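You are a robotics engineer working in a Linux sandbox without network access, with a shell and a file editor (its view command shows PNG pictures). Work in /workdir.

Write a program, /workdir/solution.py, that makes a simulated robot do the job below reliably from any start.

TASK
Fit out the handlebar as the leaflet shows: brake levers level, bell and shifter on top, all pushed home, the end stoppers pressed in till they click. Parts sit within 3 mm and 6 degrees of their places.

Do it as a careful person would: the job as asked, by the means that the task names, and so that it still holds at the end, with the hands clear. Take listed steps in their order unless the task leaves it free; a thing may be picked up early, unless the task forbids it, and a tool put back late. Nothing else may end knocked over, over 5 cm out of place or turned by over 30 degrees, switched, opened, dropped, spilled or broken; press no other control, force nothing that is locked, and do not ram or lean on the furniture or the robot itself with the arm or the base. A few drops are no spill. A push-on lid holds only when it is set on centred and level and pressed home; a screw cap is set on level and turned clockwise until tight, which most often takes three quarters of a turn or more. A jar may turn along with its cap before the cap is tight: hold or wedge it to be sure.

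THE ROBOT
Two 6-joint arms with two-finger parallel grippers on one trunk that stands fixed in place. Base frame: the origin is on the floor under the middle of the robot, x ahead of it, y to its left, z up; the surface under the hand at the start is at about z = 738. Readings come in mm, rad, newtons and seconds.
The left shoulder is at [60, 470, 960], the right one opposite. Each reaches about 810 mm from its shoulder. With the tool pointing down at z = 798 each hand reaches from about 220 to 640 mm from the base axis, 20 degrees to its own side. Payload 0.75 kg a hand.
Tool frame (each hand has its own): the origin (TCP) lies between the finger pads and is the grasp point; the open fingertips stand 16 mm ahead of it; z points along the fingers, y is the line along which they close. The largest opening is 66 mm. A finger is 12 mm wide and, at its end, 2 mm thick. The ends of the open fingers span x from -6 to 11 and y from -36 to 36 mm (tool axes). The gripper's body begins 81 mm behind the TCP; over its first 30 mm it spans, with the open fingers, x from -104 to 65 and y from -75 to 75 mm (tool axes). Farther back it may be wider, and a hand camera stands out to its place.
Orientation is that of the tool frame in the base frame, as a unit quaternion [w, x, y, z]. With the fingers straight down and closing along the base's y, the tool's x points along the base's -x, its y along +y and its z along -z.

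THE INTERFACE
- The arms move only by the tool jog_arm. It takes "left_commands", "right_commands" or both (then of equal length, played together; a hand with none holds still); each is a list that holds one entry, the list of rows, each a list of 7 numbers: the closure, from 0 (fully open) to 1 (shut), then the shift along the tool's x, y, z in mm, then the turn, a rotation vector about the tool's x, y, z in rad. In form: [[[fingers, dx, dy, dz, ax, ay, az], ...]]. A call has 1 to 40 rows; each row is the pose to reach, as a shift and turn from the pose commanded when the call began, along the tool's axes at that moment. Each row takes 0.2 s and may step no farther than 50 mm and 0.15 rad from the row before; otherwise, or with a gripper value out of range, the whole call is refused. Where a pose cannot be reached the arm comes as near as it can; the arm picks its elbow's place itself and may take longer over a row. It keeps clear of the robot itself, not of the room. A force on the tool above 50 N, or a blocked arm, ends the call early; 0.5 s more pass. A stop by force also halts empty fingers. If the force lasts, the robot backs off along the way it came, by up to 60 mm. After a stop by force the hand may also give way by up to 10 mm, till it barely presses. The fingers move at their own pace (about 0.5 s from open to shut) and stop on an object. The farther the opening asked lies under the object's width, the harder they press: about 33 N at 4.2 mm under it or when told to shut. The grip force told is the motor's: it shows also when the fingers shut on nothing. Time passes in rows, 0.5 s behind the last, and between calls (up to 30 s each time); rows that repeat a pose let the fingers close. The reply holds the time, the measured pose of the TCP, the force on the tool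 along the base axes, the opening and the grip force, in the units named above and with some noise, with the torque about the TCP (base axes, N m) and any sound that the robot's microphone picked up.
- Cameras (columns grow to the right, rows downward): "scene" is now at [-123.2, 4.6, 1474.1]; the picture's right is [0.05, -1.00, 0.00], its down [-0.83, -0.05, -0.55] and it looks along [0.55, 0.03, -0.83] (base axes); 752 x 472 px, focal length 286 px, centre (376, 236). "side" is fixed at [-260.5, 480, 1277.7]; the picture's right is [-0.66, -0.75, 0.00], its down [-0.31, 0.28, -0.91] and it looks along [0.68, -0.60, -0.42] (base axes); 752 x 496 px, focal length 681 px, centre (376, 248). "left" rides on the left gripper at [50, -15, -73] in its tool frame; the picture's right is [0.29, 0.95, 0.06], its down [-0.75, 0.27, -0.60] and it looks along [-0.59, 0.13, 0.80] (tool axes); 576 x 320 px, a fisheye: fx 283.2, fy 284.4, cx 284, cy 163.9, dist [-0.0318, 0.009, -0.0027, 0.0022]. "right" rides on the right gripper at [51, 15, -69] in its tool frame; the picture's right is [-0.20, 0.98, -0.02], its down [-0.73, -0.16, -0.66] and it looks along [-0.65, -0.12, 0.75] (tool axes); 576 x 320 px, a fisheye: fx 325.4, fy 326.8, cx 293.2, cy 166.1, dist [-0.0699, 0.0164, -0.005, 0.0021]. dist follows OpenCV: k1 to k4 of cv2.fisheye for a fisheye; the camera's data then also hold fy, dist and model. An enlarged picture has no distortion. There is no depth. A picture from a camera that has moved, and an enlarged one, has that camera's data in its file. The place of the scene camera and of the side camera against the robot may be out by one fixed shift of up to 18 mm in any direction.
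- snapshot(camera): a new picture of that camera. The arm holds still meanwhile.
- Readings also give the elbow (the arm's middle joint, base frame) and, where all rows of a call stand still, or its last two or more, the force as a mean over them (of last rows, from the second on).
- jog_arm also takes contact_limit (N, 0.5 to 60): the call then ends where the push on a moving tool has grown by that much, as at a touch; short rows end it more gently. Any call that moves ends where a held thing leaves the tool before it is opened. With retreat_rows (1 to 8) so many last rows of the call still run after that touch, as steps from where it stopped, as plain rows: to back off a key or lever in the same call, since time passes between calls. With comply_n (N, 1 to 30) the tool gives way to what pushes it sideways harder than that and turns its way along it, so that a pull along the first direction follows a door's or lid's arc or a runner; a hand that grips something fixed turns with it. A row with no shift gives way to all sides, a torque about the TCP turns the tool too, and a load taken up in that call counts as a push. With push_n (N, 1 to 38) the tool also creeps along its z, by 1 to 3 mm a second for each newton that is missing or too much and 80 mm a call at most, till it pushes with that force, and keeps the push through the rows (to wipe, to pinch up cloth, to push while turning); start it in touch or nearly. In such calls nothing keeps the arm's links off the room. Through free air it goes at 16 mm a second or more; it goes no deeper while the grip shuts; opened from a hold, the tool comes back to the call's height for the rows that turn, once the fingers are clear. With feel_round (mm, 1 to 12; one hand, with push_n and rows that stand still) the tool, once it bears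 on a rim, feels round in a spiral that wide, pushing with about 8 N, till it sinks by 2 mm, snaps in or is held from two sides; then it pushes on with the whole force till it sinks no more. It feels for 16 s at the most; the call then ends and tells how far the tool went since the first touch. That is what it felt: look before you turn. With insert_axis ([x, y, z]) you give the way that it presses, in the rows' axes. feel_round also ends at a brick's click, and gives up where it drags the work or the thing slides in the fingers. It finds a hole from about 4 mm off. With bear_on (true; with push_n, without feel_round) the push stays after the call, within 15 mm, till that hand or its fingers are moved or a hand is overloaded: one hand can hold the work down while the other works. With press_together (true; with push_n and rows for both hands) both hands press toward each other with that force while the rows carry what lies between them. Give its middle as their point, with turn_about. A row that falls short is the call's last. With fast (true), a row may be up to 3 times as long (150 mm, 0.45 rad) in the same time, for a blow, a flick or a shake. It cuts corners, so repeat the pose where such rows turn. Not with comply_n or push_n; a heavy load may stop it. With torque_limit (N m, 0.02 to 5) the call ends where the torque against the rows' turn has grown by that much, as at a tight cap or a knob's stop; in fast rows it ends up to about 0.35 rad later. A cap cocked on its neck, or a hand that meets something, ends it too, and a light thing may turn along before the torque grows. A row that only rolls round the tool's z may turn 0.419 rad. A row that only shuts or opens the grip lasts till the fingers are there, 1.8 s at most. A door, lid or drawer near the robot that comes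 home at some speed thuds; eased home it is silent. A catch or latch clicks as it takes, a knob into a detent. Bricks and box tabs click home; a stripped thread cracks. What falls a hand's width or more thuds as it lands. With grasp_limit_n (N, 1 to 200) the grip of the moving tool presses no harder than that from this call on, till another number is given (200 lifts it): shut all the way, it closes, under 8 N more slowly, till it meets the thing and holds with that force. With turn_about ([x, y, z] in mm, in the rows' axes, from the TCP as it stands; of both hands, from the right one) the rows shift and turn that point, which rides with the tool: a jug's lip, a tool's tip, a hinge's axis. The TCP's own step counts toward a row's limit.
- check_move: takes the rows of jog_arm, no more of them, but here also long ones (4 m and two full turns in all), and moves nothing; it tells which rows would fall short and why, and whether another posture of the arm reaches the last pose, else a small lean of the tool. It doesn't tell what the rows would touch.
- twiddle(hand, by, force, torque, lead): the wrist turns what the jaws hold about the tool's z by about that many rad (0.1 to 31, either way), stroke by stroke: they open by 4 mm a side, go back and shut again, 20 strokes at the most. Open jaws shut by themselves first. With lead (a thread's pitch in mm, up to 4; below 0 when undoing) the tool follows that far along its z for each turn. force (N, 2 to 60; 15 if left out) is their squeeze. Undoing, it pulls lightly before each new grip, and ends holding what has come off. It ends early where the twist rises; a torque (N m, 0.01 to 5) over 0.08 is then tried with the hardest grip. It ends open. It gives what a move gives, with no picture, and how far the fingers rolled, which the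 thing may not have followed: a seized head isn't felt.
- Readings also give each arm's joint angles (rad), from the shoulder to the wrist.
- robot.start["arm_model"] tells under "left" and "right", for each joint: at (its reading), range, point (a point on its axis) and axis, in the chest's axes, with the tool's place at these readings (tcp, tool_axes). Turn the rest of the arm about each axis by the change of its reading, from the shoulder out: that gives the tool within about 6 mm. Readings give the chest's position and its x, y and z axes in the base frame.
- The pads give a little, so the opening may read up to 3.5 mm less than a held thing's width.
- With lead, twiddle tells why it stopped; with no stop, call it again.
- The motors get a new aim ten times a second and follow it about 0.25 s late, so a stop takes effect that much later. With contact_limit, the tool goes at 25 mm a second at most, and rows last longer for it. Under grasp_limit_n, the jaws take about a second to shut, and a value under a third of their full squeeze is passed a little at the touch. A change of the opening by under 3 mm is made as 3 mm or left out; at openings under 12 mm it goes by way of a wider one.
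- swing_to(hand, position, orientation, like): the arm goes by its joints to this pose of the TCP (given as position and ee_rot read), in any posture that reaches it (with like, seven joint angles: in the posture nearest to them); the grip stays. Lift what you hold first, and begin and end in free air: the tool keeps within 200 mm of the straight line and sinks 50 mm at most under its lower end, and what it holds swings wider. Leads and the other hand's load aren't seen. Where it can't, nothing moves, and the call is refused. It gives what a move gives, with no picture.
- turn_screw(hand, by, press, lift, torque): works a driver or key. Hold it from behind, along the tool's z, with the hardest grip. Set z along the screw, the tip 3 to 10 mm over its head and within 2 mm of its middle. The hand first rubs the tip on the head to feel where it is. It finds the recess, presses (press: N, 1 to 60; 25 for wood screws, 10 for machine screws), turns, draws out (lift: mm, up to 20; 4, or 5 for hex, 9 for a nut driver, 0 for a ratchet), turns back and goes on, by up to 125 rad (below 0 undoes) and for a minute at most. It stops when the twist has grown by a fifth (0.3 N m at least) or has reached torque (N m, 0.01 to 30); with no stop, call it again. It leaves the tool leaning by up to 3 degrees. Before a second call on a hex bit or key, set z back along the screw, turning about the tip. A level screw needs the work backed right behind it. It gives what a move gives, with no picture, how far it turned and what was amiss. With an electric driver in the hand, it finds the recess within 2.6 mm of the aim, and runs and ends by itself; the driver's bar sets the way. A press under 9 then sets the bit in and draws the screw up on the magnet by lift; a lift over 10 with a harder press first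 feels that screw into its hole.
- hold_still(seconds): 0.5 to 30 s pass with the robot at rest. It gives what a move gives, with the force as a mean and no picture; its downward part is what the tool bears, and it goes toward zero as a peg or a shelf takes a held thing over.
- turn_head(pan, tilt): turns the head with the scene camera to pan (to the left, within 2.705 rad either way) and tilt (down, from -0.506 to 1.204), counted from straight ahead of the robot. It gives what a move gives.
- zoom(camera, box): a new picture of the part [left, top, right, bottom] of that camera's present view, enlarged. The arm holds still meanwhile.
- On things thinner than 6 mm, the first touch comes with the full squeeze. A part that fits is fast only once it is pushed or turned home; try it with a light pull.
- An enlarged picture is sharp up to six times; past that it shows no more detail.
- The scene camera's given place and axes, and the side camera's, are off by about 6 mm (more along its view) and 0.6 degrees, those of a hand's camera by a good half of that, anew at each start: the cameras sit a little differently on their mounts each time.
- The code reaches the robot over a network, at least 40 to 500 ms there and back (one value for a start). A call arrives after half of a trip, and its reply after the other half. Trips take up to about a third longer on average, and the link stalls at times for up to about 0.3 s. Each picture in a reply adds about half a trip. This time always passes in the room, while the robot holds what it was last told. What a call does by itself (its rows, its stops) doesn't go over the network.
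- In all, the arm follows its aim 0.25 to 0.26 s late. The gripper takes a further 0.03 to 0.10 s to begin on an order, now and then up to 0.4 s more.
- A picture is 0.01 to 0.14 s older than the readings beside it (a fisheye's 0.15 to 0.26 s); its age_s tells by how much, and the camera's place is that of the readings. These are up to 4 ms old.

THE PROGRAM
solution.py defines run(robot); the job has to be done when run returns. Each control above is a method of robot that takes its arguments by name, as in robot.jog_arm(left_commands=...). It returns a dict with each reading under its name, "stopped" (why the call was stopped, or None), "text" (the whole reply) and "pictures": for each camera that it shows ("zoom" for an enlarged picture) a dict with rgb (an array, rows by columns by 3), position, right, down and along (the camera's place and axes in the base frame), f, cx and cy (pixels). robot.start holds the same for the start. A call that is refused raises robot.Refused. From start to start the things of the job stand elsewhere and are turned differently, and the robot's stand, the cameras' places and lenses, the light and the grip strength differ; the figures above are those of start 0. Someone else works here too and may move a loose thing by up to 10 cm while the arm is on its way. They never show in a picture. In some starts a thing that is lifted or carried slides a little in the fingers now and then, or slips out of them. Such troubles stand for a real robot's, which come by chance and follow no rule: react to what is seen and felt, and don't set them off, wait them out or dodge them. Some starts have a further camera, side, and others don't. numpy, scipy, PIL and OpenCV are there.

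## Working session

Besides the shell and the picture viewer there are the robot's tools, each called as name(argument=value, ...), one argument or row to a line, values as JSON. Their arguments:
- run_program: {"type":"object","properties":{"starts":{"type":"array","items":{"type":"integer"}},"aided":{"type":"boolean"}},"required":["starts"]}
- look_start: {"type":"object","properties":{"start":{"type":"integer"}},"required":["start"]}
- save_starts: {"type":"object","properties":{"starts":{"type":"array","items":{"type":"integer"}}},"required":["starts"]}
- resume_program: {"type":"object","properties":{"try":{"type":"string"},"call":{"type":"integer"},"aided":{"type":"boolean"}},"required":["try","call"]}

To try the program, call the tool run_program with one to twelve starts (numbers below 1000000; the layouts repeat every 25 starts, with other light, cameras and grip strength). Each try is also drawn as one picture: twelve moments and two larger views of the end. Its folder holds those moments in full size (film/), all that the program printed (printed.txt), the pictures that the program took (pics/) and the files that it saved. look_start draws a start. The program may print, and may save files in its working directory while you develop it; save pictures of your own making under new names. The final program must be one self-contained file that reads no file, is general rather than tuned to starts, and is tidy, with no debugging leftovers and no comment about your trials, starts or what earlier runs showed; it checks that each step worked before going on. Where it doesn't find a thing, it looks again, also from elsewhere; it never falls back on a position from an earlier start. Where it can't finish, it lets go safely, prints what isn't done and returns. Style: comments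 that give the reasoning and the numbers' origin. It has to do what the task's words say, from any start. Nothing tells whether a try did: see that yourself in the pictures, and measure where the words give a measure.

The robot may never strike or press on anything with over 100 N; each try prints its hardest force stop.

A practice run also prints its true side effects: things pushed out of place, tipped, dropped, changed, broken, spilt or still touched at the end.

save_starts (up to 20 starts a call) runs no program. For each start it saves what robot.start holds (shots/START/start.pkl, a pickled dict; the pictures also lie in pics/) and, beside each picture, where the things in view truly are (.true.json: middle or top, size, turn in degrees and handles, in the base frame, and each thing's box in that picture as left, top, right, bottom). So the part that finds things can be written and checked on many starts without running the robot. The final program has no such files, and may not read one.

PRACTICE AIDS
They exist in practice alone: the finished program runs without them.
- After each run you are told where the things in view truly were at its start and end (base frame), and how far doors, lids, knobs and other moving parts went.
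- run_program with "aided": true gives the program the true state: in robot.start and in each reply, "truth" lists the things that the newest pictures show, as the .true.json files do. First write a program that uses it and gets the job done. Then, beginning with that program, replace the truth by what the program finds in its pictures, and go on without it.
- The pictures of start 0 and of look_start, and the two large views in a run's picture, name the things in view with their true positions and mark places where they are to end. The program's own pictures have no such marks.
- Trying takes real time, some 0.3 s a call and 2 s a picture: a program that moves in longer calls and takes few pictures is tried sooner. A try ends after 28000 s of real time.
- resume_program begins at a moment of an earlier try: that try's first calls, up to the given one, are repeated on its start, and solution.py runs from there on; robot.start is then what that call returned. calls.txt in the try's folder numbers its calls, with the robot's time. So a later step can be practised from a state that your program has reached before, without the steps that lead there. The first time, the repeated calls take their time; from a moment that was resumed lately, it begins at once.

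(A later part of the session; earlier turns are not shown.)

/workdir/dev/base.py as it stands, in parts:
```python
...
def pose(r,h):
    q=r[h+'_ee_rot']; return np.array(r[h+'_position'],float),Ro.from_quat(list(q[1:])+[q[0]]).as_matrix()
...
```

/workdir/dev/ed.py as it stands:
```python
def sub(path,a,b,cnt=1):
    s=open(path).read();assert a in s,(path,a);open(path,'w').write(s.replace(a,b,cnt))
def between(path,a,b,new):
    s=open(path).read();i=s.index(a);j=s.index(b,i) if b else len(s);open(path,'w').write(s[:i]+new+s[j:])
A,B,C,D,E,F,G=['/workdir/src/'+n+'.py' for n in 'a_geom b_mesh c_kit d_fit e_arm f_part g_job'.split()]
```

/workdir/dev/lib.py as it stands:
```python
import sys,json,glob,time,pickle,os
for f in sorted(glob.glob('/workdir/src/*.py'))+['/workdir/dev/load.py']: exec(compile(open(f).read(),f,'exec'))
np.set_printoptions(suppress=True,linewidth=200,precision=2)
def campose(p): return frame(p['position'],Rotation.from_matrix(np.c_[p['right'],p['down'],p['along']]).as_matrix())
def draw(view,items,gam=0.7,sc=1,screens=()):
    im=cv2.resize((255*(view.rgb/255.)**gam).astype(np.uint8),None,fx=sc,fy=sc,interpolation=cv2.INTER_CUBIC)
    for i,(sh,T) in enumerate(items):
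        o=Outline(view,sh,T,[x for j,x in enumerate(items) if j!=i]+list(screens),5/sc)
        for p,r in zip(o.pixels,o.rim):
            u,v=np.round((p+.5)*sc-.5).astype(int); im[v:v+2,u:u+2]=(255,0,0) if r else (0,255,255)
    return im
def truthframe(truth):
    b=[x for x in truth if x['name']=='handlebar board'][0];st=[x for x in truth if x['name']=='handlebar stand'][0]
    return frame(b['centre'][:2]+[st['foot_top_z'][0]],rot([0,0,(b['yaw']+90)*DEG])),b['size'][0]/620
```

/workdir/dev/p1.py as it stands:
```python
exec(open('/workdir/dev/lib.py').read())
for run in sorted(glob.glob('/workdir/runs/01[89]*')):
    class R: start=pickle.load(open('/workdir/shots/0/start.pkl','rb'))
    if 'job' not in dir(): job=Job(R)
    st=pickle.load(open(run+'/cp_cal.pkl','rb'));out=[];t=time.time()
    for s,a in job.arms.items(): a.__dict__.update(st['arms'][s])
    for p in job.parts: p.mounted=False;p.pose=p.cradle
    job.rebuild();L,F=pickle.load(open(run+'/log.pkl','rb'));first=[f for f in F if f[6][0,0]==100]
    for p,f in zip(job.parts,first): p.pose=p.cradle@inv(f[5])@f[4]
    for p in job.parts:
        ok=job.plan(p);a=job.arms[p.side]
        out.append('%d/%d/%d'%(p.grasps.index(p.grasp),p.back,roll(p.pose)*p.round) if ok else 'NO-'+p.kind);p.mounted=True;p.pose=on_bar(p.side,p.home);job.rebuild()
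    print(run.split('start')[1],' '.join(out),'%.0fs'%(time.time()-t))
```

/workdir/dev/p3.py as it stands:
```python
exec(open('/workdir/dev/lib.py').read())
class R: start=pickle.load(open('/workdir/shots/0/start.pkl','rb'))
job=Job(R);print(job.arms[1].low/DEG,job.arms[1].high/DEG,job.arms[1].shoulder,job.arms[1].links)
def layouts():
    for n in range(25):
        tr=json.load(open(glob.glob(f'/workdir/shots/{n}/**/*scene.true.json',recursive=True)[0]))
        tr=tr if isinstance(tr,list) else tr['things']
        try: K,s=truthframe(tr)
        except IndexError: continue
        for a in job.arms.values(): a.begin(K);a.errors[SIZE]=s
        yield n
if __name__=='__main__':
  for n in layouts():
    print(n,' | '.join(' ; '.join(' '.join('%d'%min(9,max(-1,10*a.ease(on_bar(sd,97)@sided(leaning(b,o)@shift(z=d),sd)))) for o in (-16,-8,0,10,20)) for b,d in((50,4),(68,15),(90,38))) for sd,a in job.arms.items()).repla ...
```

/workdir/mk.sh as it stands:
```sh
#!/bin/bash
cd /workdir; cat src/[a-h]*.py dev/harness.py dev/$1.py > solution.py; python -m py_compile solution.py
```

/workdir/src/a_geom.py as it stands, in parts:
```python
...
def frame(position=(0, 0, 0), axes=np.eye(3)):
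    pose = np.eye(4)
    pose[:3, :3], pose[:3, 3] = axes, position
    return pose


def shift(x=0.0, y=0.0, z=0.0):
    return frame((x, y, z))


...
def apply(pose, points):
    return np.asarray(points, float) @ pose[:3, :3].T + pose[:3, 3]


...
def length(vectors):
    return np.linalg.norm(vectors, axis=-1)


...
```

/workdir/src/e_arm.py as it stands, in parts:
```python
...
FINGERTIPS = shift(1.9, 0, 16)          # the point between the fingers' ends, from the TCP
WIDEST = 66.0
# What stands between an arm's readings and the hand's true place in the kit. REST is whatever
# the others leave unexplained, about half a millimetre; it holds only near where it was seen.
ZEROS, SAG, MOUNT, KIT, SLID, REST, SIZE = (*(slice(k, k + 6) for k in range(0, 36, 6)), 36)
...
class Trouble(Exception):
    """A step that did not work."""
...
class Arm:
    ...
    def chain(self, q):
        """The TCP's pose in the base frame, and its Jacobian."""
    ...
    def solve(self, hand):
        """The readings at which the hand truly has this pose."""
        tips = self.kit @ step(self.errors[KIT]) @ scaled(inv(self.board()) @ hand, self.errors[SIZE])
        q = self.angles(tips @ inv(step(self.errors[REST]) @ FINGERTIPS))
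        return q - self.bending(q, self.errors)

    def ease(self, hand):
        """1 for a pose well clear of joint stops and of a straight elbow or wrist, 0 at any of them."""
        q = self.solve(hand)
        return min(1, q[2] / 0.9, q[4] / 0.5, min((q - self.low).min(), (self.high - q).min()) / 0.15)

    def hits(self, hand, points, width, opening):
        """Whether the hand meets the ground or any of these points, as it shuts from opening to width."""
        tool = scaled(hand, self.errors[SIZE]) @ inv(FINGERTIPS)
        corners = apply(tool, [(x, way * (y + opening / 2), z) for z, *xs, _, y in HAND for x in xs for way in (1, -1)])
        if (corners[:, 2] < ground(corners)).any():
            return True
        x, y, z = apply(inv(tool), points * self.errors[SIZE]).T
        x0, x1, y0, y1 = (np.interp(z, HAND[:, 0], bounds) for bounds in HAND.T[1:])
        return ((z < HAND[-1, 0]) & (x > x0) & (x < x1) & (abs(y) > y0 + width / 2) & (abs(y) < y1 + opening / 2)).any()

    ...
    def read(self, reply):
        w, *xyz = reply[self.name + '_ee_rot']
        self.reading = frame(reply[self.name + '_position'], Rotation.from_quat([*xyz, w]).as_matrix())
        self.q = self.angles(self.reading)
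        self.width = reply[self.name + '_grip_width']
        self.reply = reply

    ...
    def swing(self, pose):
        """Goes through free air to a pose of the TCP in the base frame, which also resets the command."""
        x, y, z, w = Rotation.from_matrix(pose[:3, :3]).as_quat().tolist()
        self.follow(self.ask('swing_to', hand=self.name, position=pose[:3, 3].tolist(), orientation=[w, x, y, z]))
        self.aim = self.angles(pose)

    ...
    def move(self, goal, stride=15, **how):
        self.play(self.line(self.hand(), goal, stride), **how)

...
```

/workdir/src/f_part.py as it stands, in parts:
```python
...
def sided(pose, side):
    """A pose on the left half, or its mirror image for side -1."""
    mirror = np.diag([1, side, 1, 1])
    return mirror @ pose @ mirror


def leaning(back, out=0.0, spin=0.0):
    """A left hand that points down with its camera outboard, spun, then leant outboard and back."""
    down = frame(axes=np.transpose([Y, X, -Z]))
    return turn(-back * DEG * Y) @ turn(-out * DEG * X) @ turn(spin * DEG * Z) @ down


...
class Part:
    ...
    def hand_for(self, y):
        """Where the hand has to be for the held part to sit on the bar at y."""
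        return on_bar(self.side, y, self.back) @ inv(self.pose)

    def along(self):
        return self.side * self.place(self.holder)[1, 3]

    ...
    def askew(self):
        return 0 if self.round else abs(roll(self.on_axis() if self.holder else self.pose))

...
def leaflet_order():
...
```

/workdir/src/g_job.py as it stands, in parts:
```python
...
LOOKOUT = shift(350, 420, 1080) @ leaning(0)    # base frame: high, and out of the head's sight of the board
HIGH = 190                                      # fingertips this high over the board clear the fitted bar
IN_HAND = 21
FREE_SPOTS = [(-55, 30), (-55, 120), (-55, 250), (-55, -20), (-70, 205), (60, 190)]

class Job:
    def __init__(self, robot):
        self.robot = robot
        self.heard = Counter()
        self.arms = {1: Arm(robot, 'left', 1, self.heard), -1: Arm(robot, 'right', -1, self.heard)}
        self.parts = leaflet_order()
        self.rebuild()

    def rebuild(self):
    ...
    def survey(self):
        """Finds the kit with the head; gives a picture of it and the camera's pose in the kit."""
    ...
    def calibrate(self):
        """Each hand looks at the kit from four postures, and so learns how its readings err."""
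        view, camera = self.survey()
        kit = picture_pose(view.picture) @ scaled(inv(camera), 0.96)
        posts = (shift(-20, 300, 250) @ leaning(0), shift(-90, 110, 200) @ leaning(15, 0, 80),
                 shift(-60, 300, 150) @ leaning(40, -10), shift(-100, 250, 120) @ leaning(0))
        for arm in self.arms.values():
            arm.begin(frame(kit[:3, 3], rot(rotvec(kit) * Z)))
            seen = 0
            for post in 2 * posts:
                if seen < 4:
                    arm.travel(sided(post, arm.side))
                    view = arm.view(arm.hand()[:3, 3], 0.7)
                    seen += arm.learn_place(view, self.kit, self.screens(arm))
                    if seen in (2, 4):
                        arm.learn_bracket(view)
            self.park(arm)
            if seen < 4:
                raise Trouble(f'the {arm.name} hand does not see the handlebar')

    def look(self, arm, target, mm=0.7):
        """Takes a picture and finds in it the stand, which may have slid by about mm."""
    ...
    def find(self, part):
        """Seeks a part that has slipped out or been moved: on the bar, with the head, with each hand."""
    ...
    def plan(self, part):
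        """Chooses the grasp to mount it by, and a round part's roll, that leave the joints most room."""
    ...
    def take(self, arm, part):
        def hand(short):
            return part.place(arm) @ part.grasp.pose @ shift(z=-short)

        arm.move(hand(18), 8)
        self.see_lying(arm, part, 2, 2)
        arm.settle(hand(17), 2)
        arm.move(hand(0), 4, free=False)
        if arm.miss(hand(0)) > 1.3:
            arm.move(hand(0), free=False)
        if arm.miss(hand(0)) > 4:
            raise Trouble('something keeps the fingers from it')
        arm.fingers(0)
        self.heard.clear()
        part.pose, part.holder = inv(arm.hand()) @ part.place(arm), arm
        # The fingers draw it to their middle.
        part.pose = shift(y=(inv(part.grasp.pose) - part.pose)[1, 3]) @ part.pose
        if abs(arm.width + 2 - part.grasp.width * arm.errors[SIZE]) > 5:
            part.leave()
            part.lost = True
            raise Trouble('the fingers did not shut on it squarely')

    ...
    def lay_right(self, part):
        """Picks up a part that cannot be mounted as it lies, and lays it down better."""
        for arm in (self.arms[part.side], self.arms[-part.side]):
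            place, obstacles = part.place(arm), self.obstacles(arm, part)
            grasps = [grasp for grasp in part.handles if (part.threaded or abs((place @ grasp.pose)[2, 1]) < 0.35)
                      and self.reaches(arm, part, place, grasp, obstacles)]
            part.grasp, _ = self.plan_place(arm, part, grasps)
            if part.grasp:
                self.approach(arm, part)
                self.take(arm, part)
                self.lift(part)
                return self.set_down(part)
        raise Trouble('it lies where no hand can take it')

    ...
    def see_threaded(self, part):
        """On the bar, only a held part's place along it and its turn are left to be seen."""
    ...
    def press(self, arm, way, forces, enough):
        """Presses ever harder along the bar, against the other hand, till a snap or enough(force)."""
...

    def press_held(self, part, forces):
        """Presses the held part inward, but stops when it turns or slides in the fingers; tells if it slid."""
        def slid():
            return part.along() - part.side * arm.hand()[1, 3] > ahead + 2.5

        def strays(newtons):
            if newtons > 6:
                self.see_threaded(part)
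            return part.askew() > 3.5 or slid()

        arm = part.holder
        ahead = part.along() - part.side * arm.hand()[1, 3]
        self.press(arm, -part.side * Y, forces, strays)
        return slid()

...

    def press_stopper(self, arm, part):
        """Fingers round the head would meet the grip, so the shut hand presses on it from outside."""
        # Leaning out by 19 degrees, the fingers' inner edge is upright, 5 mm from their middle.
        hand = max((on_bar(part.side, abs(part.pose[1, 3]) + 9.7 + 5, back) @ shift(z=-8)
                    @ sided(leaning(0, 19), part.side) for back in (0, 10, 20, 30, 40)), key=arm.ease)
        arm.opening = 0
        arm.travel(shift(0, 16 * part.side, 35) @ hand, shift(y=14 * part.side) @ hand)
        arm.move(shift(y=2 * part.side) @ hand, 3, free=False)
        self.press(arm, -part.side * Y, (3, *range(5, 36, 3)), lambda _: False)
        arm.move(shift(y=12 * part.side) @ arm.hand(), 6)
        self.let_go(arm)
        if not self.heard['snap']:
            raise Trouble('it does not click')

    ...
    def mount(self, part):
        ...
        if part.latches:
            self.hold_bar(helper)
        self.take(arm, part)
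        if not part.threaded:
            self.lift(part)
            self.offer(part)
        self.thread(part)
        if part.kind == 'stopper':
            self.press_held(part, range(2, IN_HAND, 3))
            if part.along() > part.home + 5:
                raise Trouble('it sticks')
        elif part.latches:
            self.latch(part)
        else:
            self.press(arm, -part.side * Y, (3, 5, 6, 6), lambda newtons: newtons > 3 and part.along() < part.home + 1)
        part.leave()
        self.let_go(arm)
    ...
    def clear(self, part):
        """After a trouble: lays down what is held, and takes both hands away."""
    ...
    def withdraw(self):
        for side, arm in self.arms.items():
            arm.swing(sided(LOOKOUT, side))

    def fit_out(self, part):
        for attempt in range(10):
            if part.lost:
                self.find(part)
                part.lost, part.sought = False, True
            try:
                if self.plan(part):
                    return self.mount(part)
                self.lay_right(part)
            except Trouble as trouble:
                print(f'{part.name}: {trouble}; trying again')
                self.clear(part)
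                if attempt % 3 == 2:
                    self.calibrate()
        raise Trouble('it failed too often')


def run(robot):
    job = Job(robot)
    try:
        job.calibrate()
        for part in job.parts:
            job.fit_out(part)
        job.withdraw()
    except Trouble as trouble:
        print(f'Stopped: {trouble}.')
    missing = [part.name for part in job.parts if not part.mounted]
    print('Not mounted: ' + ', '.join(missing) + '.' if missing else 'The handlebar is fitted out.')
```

```bash
cd /workdir && python - <<'E'
import pickle,re,collections,numpy as np
o=pickle.load(open('runs/030_start2/probe.pkl','rb'))
c=collections.Counter(re.sub(r'-?[\d.]+','#',t)[:330] for g,t in o)
for k,v in c.most_common(6): print(v,repr(k))
E
```

```text
126 'every row is in reach'
70 "left hand would fall short: row # (row #: the arm would meet the robot's body; short by # mm and # rad; no clear posture reaches the last pose from here)"
65 "left hand would fall short: row # (row #: the arm would meet the robot's body; short by # mm and # rad; no clear posture reaches the last pose from here; it does with the tool turned by [#, #, #] rad about the base axes)"
18 "left hand would fall short: row # (row #: the arm can't take that pose from this posture; short by # mm and # rad; another posture of the arm reaches the last pose)"
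10 "left hand would fall short: row # (row #: the arm can't take that pose from this posture; short by # mm and # rad; no clear posture reaches the last pose from here; it does with the tool turned by [#, #, #] rad about the base axes)"
5 "left hand would fall short: row # (row #: the arm can't take that pose from this posture; short by # mm and # rad; no clear posture reaches the last pose from here)"
```

```bash
cd /workdir && cat > dev/p5.py <<'E'
__name__='x';exec(open('/workdir/dev/p3.py').read())
o=pickle.load(open('/workdir/runs/030_start2/probe.pkl','rb'))
o=[(g,'body' in t) for g,t in o if 'body' in t or 'every' in t]
G=np.array([g for g,_ in o]);B=np.array([b for _,b in o])
res=[]
for name,P in (('wrist',[(0,0,-200)]),('two',[(0,0,-200),(-20,0,-100)]),('line',[(0,0,-z) for z in range(80,221,20)]),('box',[(x,y,z) for x in(-104,65) for y in(-75,75) for z in(-81,-140)]+[(x,y,-220) for x in(-40,40) for y in(-40,40)])):
    pts=np.array([apply(g,P) for g in G]);best=[]
    for X0 in range(60,260,10):
      for Z0 in range(820,1020,10):
        d=np.hypot(np.maximum(pts[...,0]-X0,0),np.maximum(pts[...,2]-Z0,0)).min(1)
        r=d[B].max();best.append(((d[~B]<=r).sum(),X0,Z0,round(r)))
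    print(name,sorted(best)[:4],(~B).sum())
# poses truly used
P=[(0,0,-z) for z in range(80,221,20)]
for r in sorted(glob.glob('/workdir/runs/01[89]*')+glob.glob('/workdir/runs/02[14]*')):
    L,_=pickle.load(open(r+'/log.pkl','rb'));m=[]
    for l in L:
        for s in('left','right'):
            if s+'_position' in l[3]:
                w,*v=l[3][s+'_ee_rot'];g=frame(l[3][s+'_position'],Rotation.from_quat([*v,w]).as_matrix());p=apply(g,P)
                m.append((round(np.hypot(np.maximum(p[:,0]-130,0),np.maximum(p[:,2]-890,0)).min()),l[0]))
    print(r[-8:],min(m),end='; ')
E
python dev/p5.py
```

```text
[-175.01  -92.8    -9.22 -175.02 -105.05 -175.03] [174.99  81.2  166.78 174.98 125.95 174.97] [ 60.2 470.2 960. ] [305.83 299.95 199.81]
wrist [(np.int64(54), 160, 1000, 50), (np.int64(55), 70, 970, 144), (np.int64(55), 100, 990, 110), (np.int64(55), 110, 980, 103)] 126
two [(np.int64(39), 170, 900, 56), (np.int64(39), 180, 910, 44), (np.int64(40), 100, 860, 137), (np.int64(40), 120, 870, 114)] 126
line [(np.int64(33), 160, 870, 72), (np.int64(33), 170, 880, 58), (np.int64(33), 180, 890, 44), (np.int64(34), 140, 860, 94)] 126
box [(np.int64(47), 60, 840, 94), (np.int64(47), 60, 850, 92), (np.int64(47), 60, 860, 90), (np.int64(47), 70, 850, 84)] 126
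8_start0 (159, 127); 8_start1 (168, 9); _start18 (162, 186); 8_start2 (119, 9); 8_start3 (166, 190); 8_start5 (140, 133); 8_start6 (118, 302); 8_start7 (143, 146); 9_start1 (141, 187); _start10 (135, 279); _start11 (132, 327); _start12 (117, 9); _start13 (134, 192); _start14 (166, 186); _start15 (147, 189); _start16 (172, 94); _start17 (147, 164); _start19 (169, 34); _start23 (142, 171); 9_start8 (169, 29); _start18 (162, 796); 1_start2 (119, 9); 4_start1 (142, 700); _start16 (173, 81); _start18 (163, 181); 4_start2 (85, 286); 
```

```bash
cd /workdir && python - <<'E'
exec(open('dev/ed.py').read())
between(E,"    def ease(self, hand):","    def hits(",'''    def ease(self, hand):
        """1 for a pose well clear of joint stops, a straight elbow or wrist and the trunk, 0 at any of them."""
        q = self.solve(hand)
        stops = min((q - self.low).min(), (self.high - q).min())
        wrist = apply(self.chain(q)[0], np.outer(range(-220, -70, 20), Z))
        room = length(np.maximum(wrist[:, [0, 2]] - TRUNK_EDGE, 0)).min() - 72
        return min(1, q[2] / 0.9, q[4] / 0.5, stops / 0.15, room / 20)

''')
sub(E,"WIDEST = 66.0\n","WIDEST = 66.0\nTRUNK_EDGE = (160, 870)                 # x and z; check_move keeps the wrist's axis up to 72 mm from it\n")
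between(G,"    def press_held(","    def press_stopper(",'''    def press_held(self, part, forces, slack):
        """Presses the held part inward, but stops when it turns; tells if it slid in the fingers or jammed."""
        def fails(newtons):
            if newtons > 6:
                self.see_threaded(part)
            slid = part.along() - part.side * arm.hand()[1, 3] > ahead + slack
            faults.append(slid or newtons > 12 and part.along() > part.home + 4.5)
            return faults[-1] or part.askew() > 3.5

        arm, faults = part.holder, []
        ahead = -part.side * part.grasp.pose[1, 3]
        self.press(arm, -part.side * Y, forces, fails)
        return any(faults)

    def latch(self, part):
        """Presses a lever, the bell or the shifter over its detent, which locks whatever roll it has."""
        arm = part.holder
        for first in (5, 8, 8, 8):
            # The roll is set on a run inward, which leaves each joint's friction taken up that way.
            for _ in range(2):
                if part.askew() > 1.8 and not self.heard['snap']:
                    arm.move(part.hand_for(part.home + 16), 4, free=False)
                    arm.move(part.hand_for(part.home + 4), 3, free=False)
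                    self.see_threaded(part)
            failed = not self.heard['snap'] and self.press_held(part, (2, *range(first, 24, 3)), 7)
            if self.heard['snap']:
                self.see_threaded(part)
                if part.askew() < 4.5:
                    return
                self.press(arm, part.side * Y, range(5, 24, 3), lambda _: part.along() > part.home + 3)
                self.heard.clear()
            elif failed:
                for grasp in part.grasps:
                    grasp.cost += 3 * (grasp.off_axis == part.grasp.off_axis)
                raise Trouble('this grasp does not push it home')
        raise Trouble('it does not latch level')

''')
sub(G,"self.press_held(part, range(2, IN_HAND, 3))","self.press_held(part, range(2, 21, 3), 2.5)")
sub(G,"IN_HAND = 21\n","")
sub(G,"(3, *range(5, 36, 3))","(3, *range(5, 30, 3))")
between(G,"    def fit_out(",None,'''    def fit_out(self, part):
        for attempt in range(1, 11):
            try:
                if attempt % 4 == 0 or not self.calibrated:
                    self.calibrate()
                if part.lost:
                    self.find(part)
                    part.lost, part.sought = False, True
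                if self.plan(part):
                    return self.mount(part)
                self.lay_right(part)
            except Trouble as trouble:
                print(f'{part.name}, attempt {attempt}: {trouble}')
                self.clear(part)


def run(robot):
    job = Job(robot)
    for part in job.parts:
        job.fit_out(part)
        # Each part goes on behind the one before, so none can be left out.
        if not part.mounted:
            break
    job.withdraw()
    missing = [part.name for part in job.parts if not part.mounted]
    print('Not mounted: ' + ', '.join(missing) + '.' if missing else 'The handlebar is fitted out.')
''')
sub(G,"""        for side, arm in self.arms.items():
            arm.swing(sided(LOOKOUT, side))""","""        for side, arm in self.arms.items():
            with suppress(Trouble):
                arm.swing(sided(LOOKOUT, side))""")
sub(G,"        self.parts = leaflet_order()\n","        self.parts = leaflet_order()\n        self.calibrated = False\n")
sub(G,"        view, camera = self.survey()\n        kit =","        self.calibrated = False\n        view, camera = self.survey()\n        kit =")
sub(G,"hand does not see the handlebar')\n","hand does not see the handlebar')\n        self.calibrated = True\n")
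sub(G,"        raise Trouble('it lies where no hand can take it')","        part.lost = True\n        raise Trouble('it lies where no hand can take it')")
E
cat > dev/p5.py <<'E'
__name__='x';exec(open('/workdir/dev/p3.py').read())
posts = (shift(-20, 300, 250) @ leaning(0), shift(-90, 110, 200) @ leaning(15, 0, 80),shift(-60, 300, 150) @ leaning(40, -10), shift(-100, 250, 120) @ leaning(0),shift(-30, 260, 200) @ leaning(5),shift(-60, 200, 260) @ leaning(15, -10))
for n in layouts(): print(n,'|'.join(''.join('%d'%min(9,max(0,10*a.ease(sided(p,sd)))) for p in posts) for sd,a in job.arms.items()),end='  ')
E
python dev/p5.py; echo; python dev/p1.py; ./mk.sh t5
```

```text
[-175.01  -92.8    -9.22 -175.02 -105.05 -175.03] [174.99  81.2  166.78 174.98 125.95 174.97] [ 60.2 470.2 960. ] [305.83 299.95 199.81]
0 999999|999999  1 999999|999999  2 999999|899998  3 999999|999999  4 999999|979998  5 999999|999999  6 999999|999999  7 999999|999999  8 999999|999999  9 999999|999999  10 999999|999999  11 999999|999999  12 999999|999999  13 999999|999999  14 999999|999999  15 999999|999999  16 999999|999999  17 999999|999999  18 999999|059963  19 999999|999999  20 999999|999999  21 999999|999999  22 999999|999999  23 999999|989998  24 999999|999999  
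0 0/0/0 0/0/0 1/0/0 0/0/0 0/0/0 0/0/0 1/30/0 1/10/0 0/0/0 0/0/0 1s
1 0/0/0 0/0/0 0/0/0 1/0/0 0/0/-10 0/10/0 1/0/0 1/20/0 0/0/-10 0/0/0 1s
18 2/0/0 1/0/0 0/0/0 3/0/0 0/0/-10 0/40/0 1/0/0 1/50/0 0/0/-10 0/30/0 1s
2 0/0/0 0/0/0 0/0/0 2/0/0 0/0/-10 0/30/0 1/0/-10 1/40/0 0/0/-20 0/20/0 1s
3 2/0/0 0/0/0 0/0/0 2/0/0 0/0/0 0/10/-10 1/10/0 1/30/0 0/0/0 0/0/0 1s
5 0/0/0 2/0/0 1/0/0 0/0/0 0/0/-10 0/0/0 1/20/0 1/10/0 0/0/0 0/0/0 1s
6 0/0/0 0/0/0 0/0/0 1/0/0 0/0/-10 0/20/0 1/0/-10 1/30/0 0/0/-19 0/10/0 1s
7 0/0/0 0/0/0 1/0/0 0/0/0 0/0/-10 0/0/-10 1/30/0 1/0/0 0/0/0 0/0/-10 1s
1 0/0/0 0/0/0 0/0/0 1/0/0 0/0/-9 0/10/0 1/0/0 1/20/0 0/0/-10 0/0/0 1s
10 0/0/0 0/0/0 0/0/0 0/0/0 0/0/-19 0/10/0 1/0/0 1/20/0 0/0/-10 0/10/0 1s
11 2/0/0 0/0/0 0/0/0 0/0/0 0/0/0 0/0/-19 1/10/0 1/0/0 0/0/0 0/0/-9 1s
12 0/0/0 0/0/0 0/0/0 1/0/0 0/0/-10 0/10/-10 1/0/-10 1/20/0 0/0/-20 0/0/0 1s
13 2/0/0 0/0/0 0/0/0 2/0/0 0/0/0 0/10/-10 1/0/0 1/30/0 0/0/-10 0/0/0 1s
14 2/0/0 0/0/0 0/0/0 1/0/0 0/0/0 0/20/0 1/20/0 1/30/0 0/0/0 0/10/0 1s
15 0/0/0 0/0/0 0/0/0 1/0/0 0/0/0 0/0/-9 1/20/0 1/20/0 0/0/0 0/0/0 1s
16 2/0/0 0/0/0 0/0/0 0/0/0 0/0/0 0/0/-9 1/20/0 1/10/0 0/0/0 0/0/0 1s
17 0/0/0 0/0/0 0/0/0 1/0/0 0/0/-9 0/20/0 1/0/0 1/30/0 0/0/-9 0/10/0 1s
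19 2/0/0 0/0/0 0/0/0 0/0/0 0/0/0 0/0/-9 1/20/0 1/10/0 0/0/0 0/0/0 1s
23 0/0/0 1/0/0 0/0/0 2/0/0 0/0/-9 0/30/0 1/0/0 1/40/0 0/0/-9 0/20/0 1s
8 2/0/0 0/0/0 0/0/0 0/0/0 0/0/0 0/0/-10 1/20/0 1/10/0 0/0/0 0/0/-9 1s
```

```bash
cd /workdir && python - <<'E'
exec(open('dev/ed.py').read())
between(G,"        def fails(newtons):","        arm, faults =",'''        def fails(newtons):
            if newtons < 7:
                return False
            self.see_threaded(part)
            slid = part.along() - part.side * (arm.hand() - part.grasp.pose)[1, 3]
            faults.append(slid > slack or newtons > 12 and part.along() > part.home + 4.5)
            return faults[-1] or part.askew() > 3.5

''')
sub(G,"        ahead = -part.side * part.grasp.pose[1, 3]\n","")
sub(G,"range(2, 21, 3), 2.5)","range(2, 21, 3), 3)")
sub(G,"range(first, 24, 3)), 7)","range(first, 24, 3)), 6)")
E
./mk.sh t5
```

```text
(no output)
```

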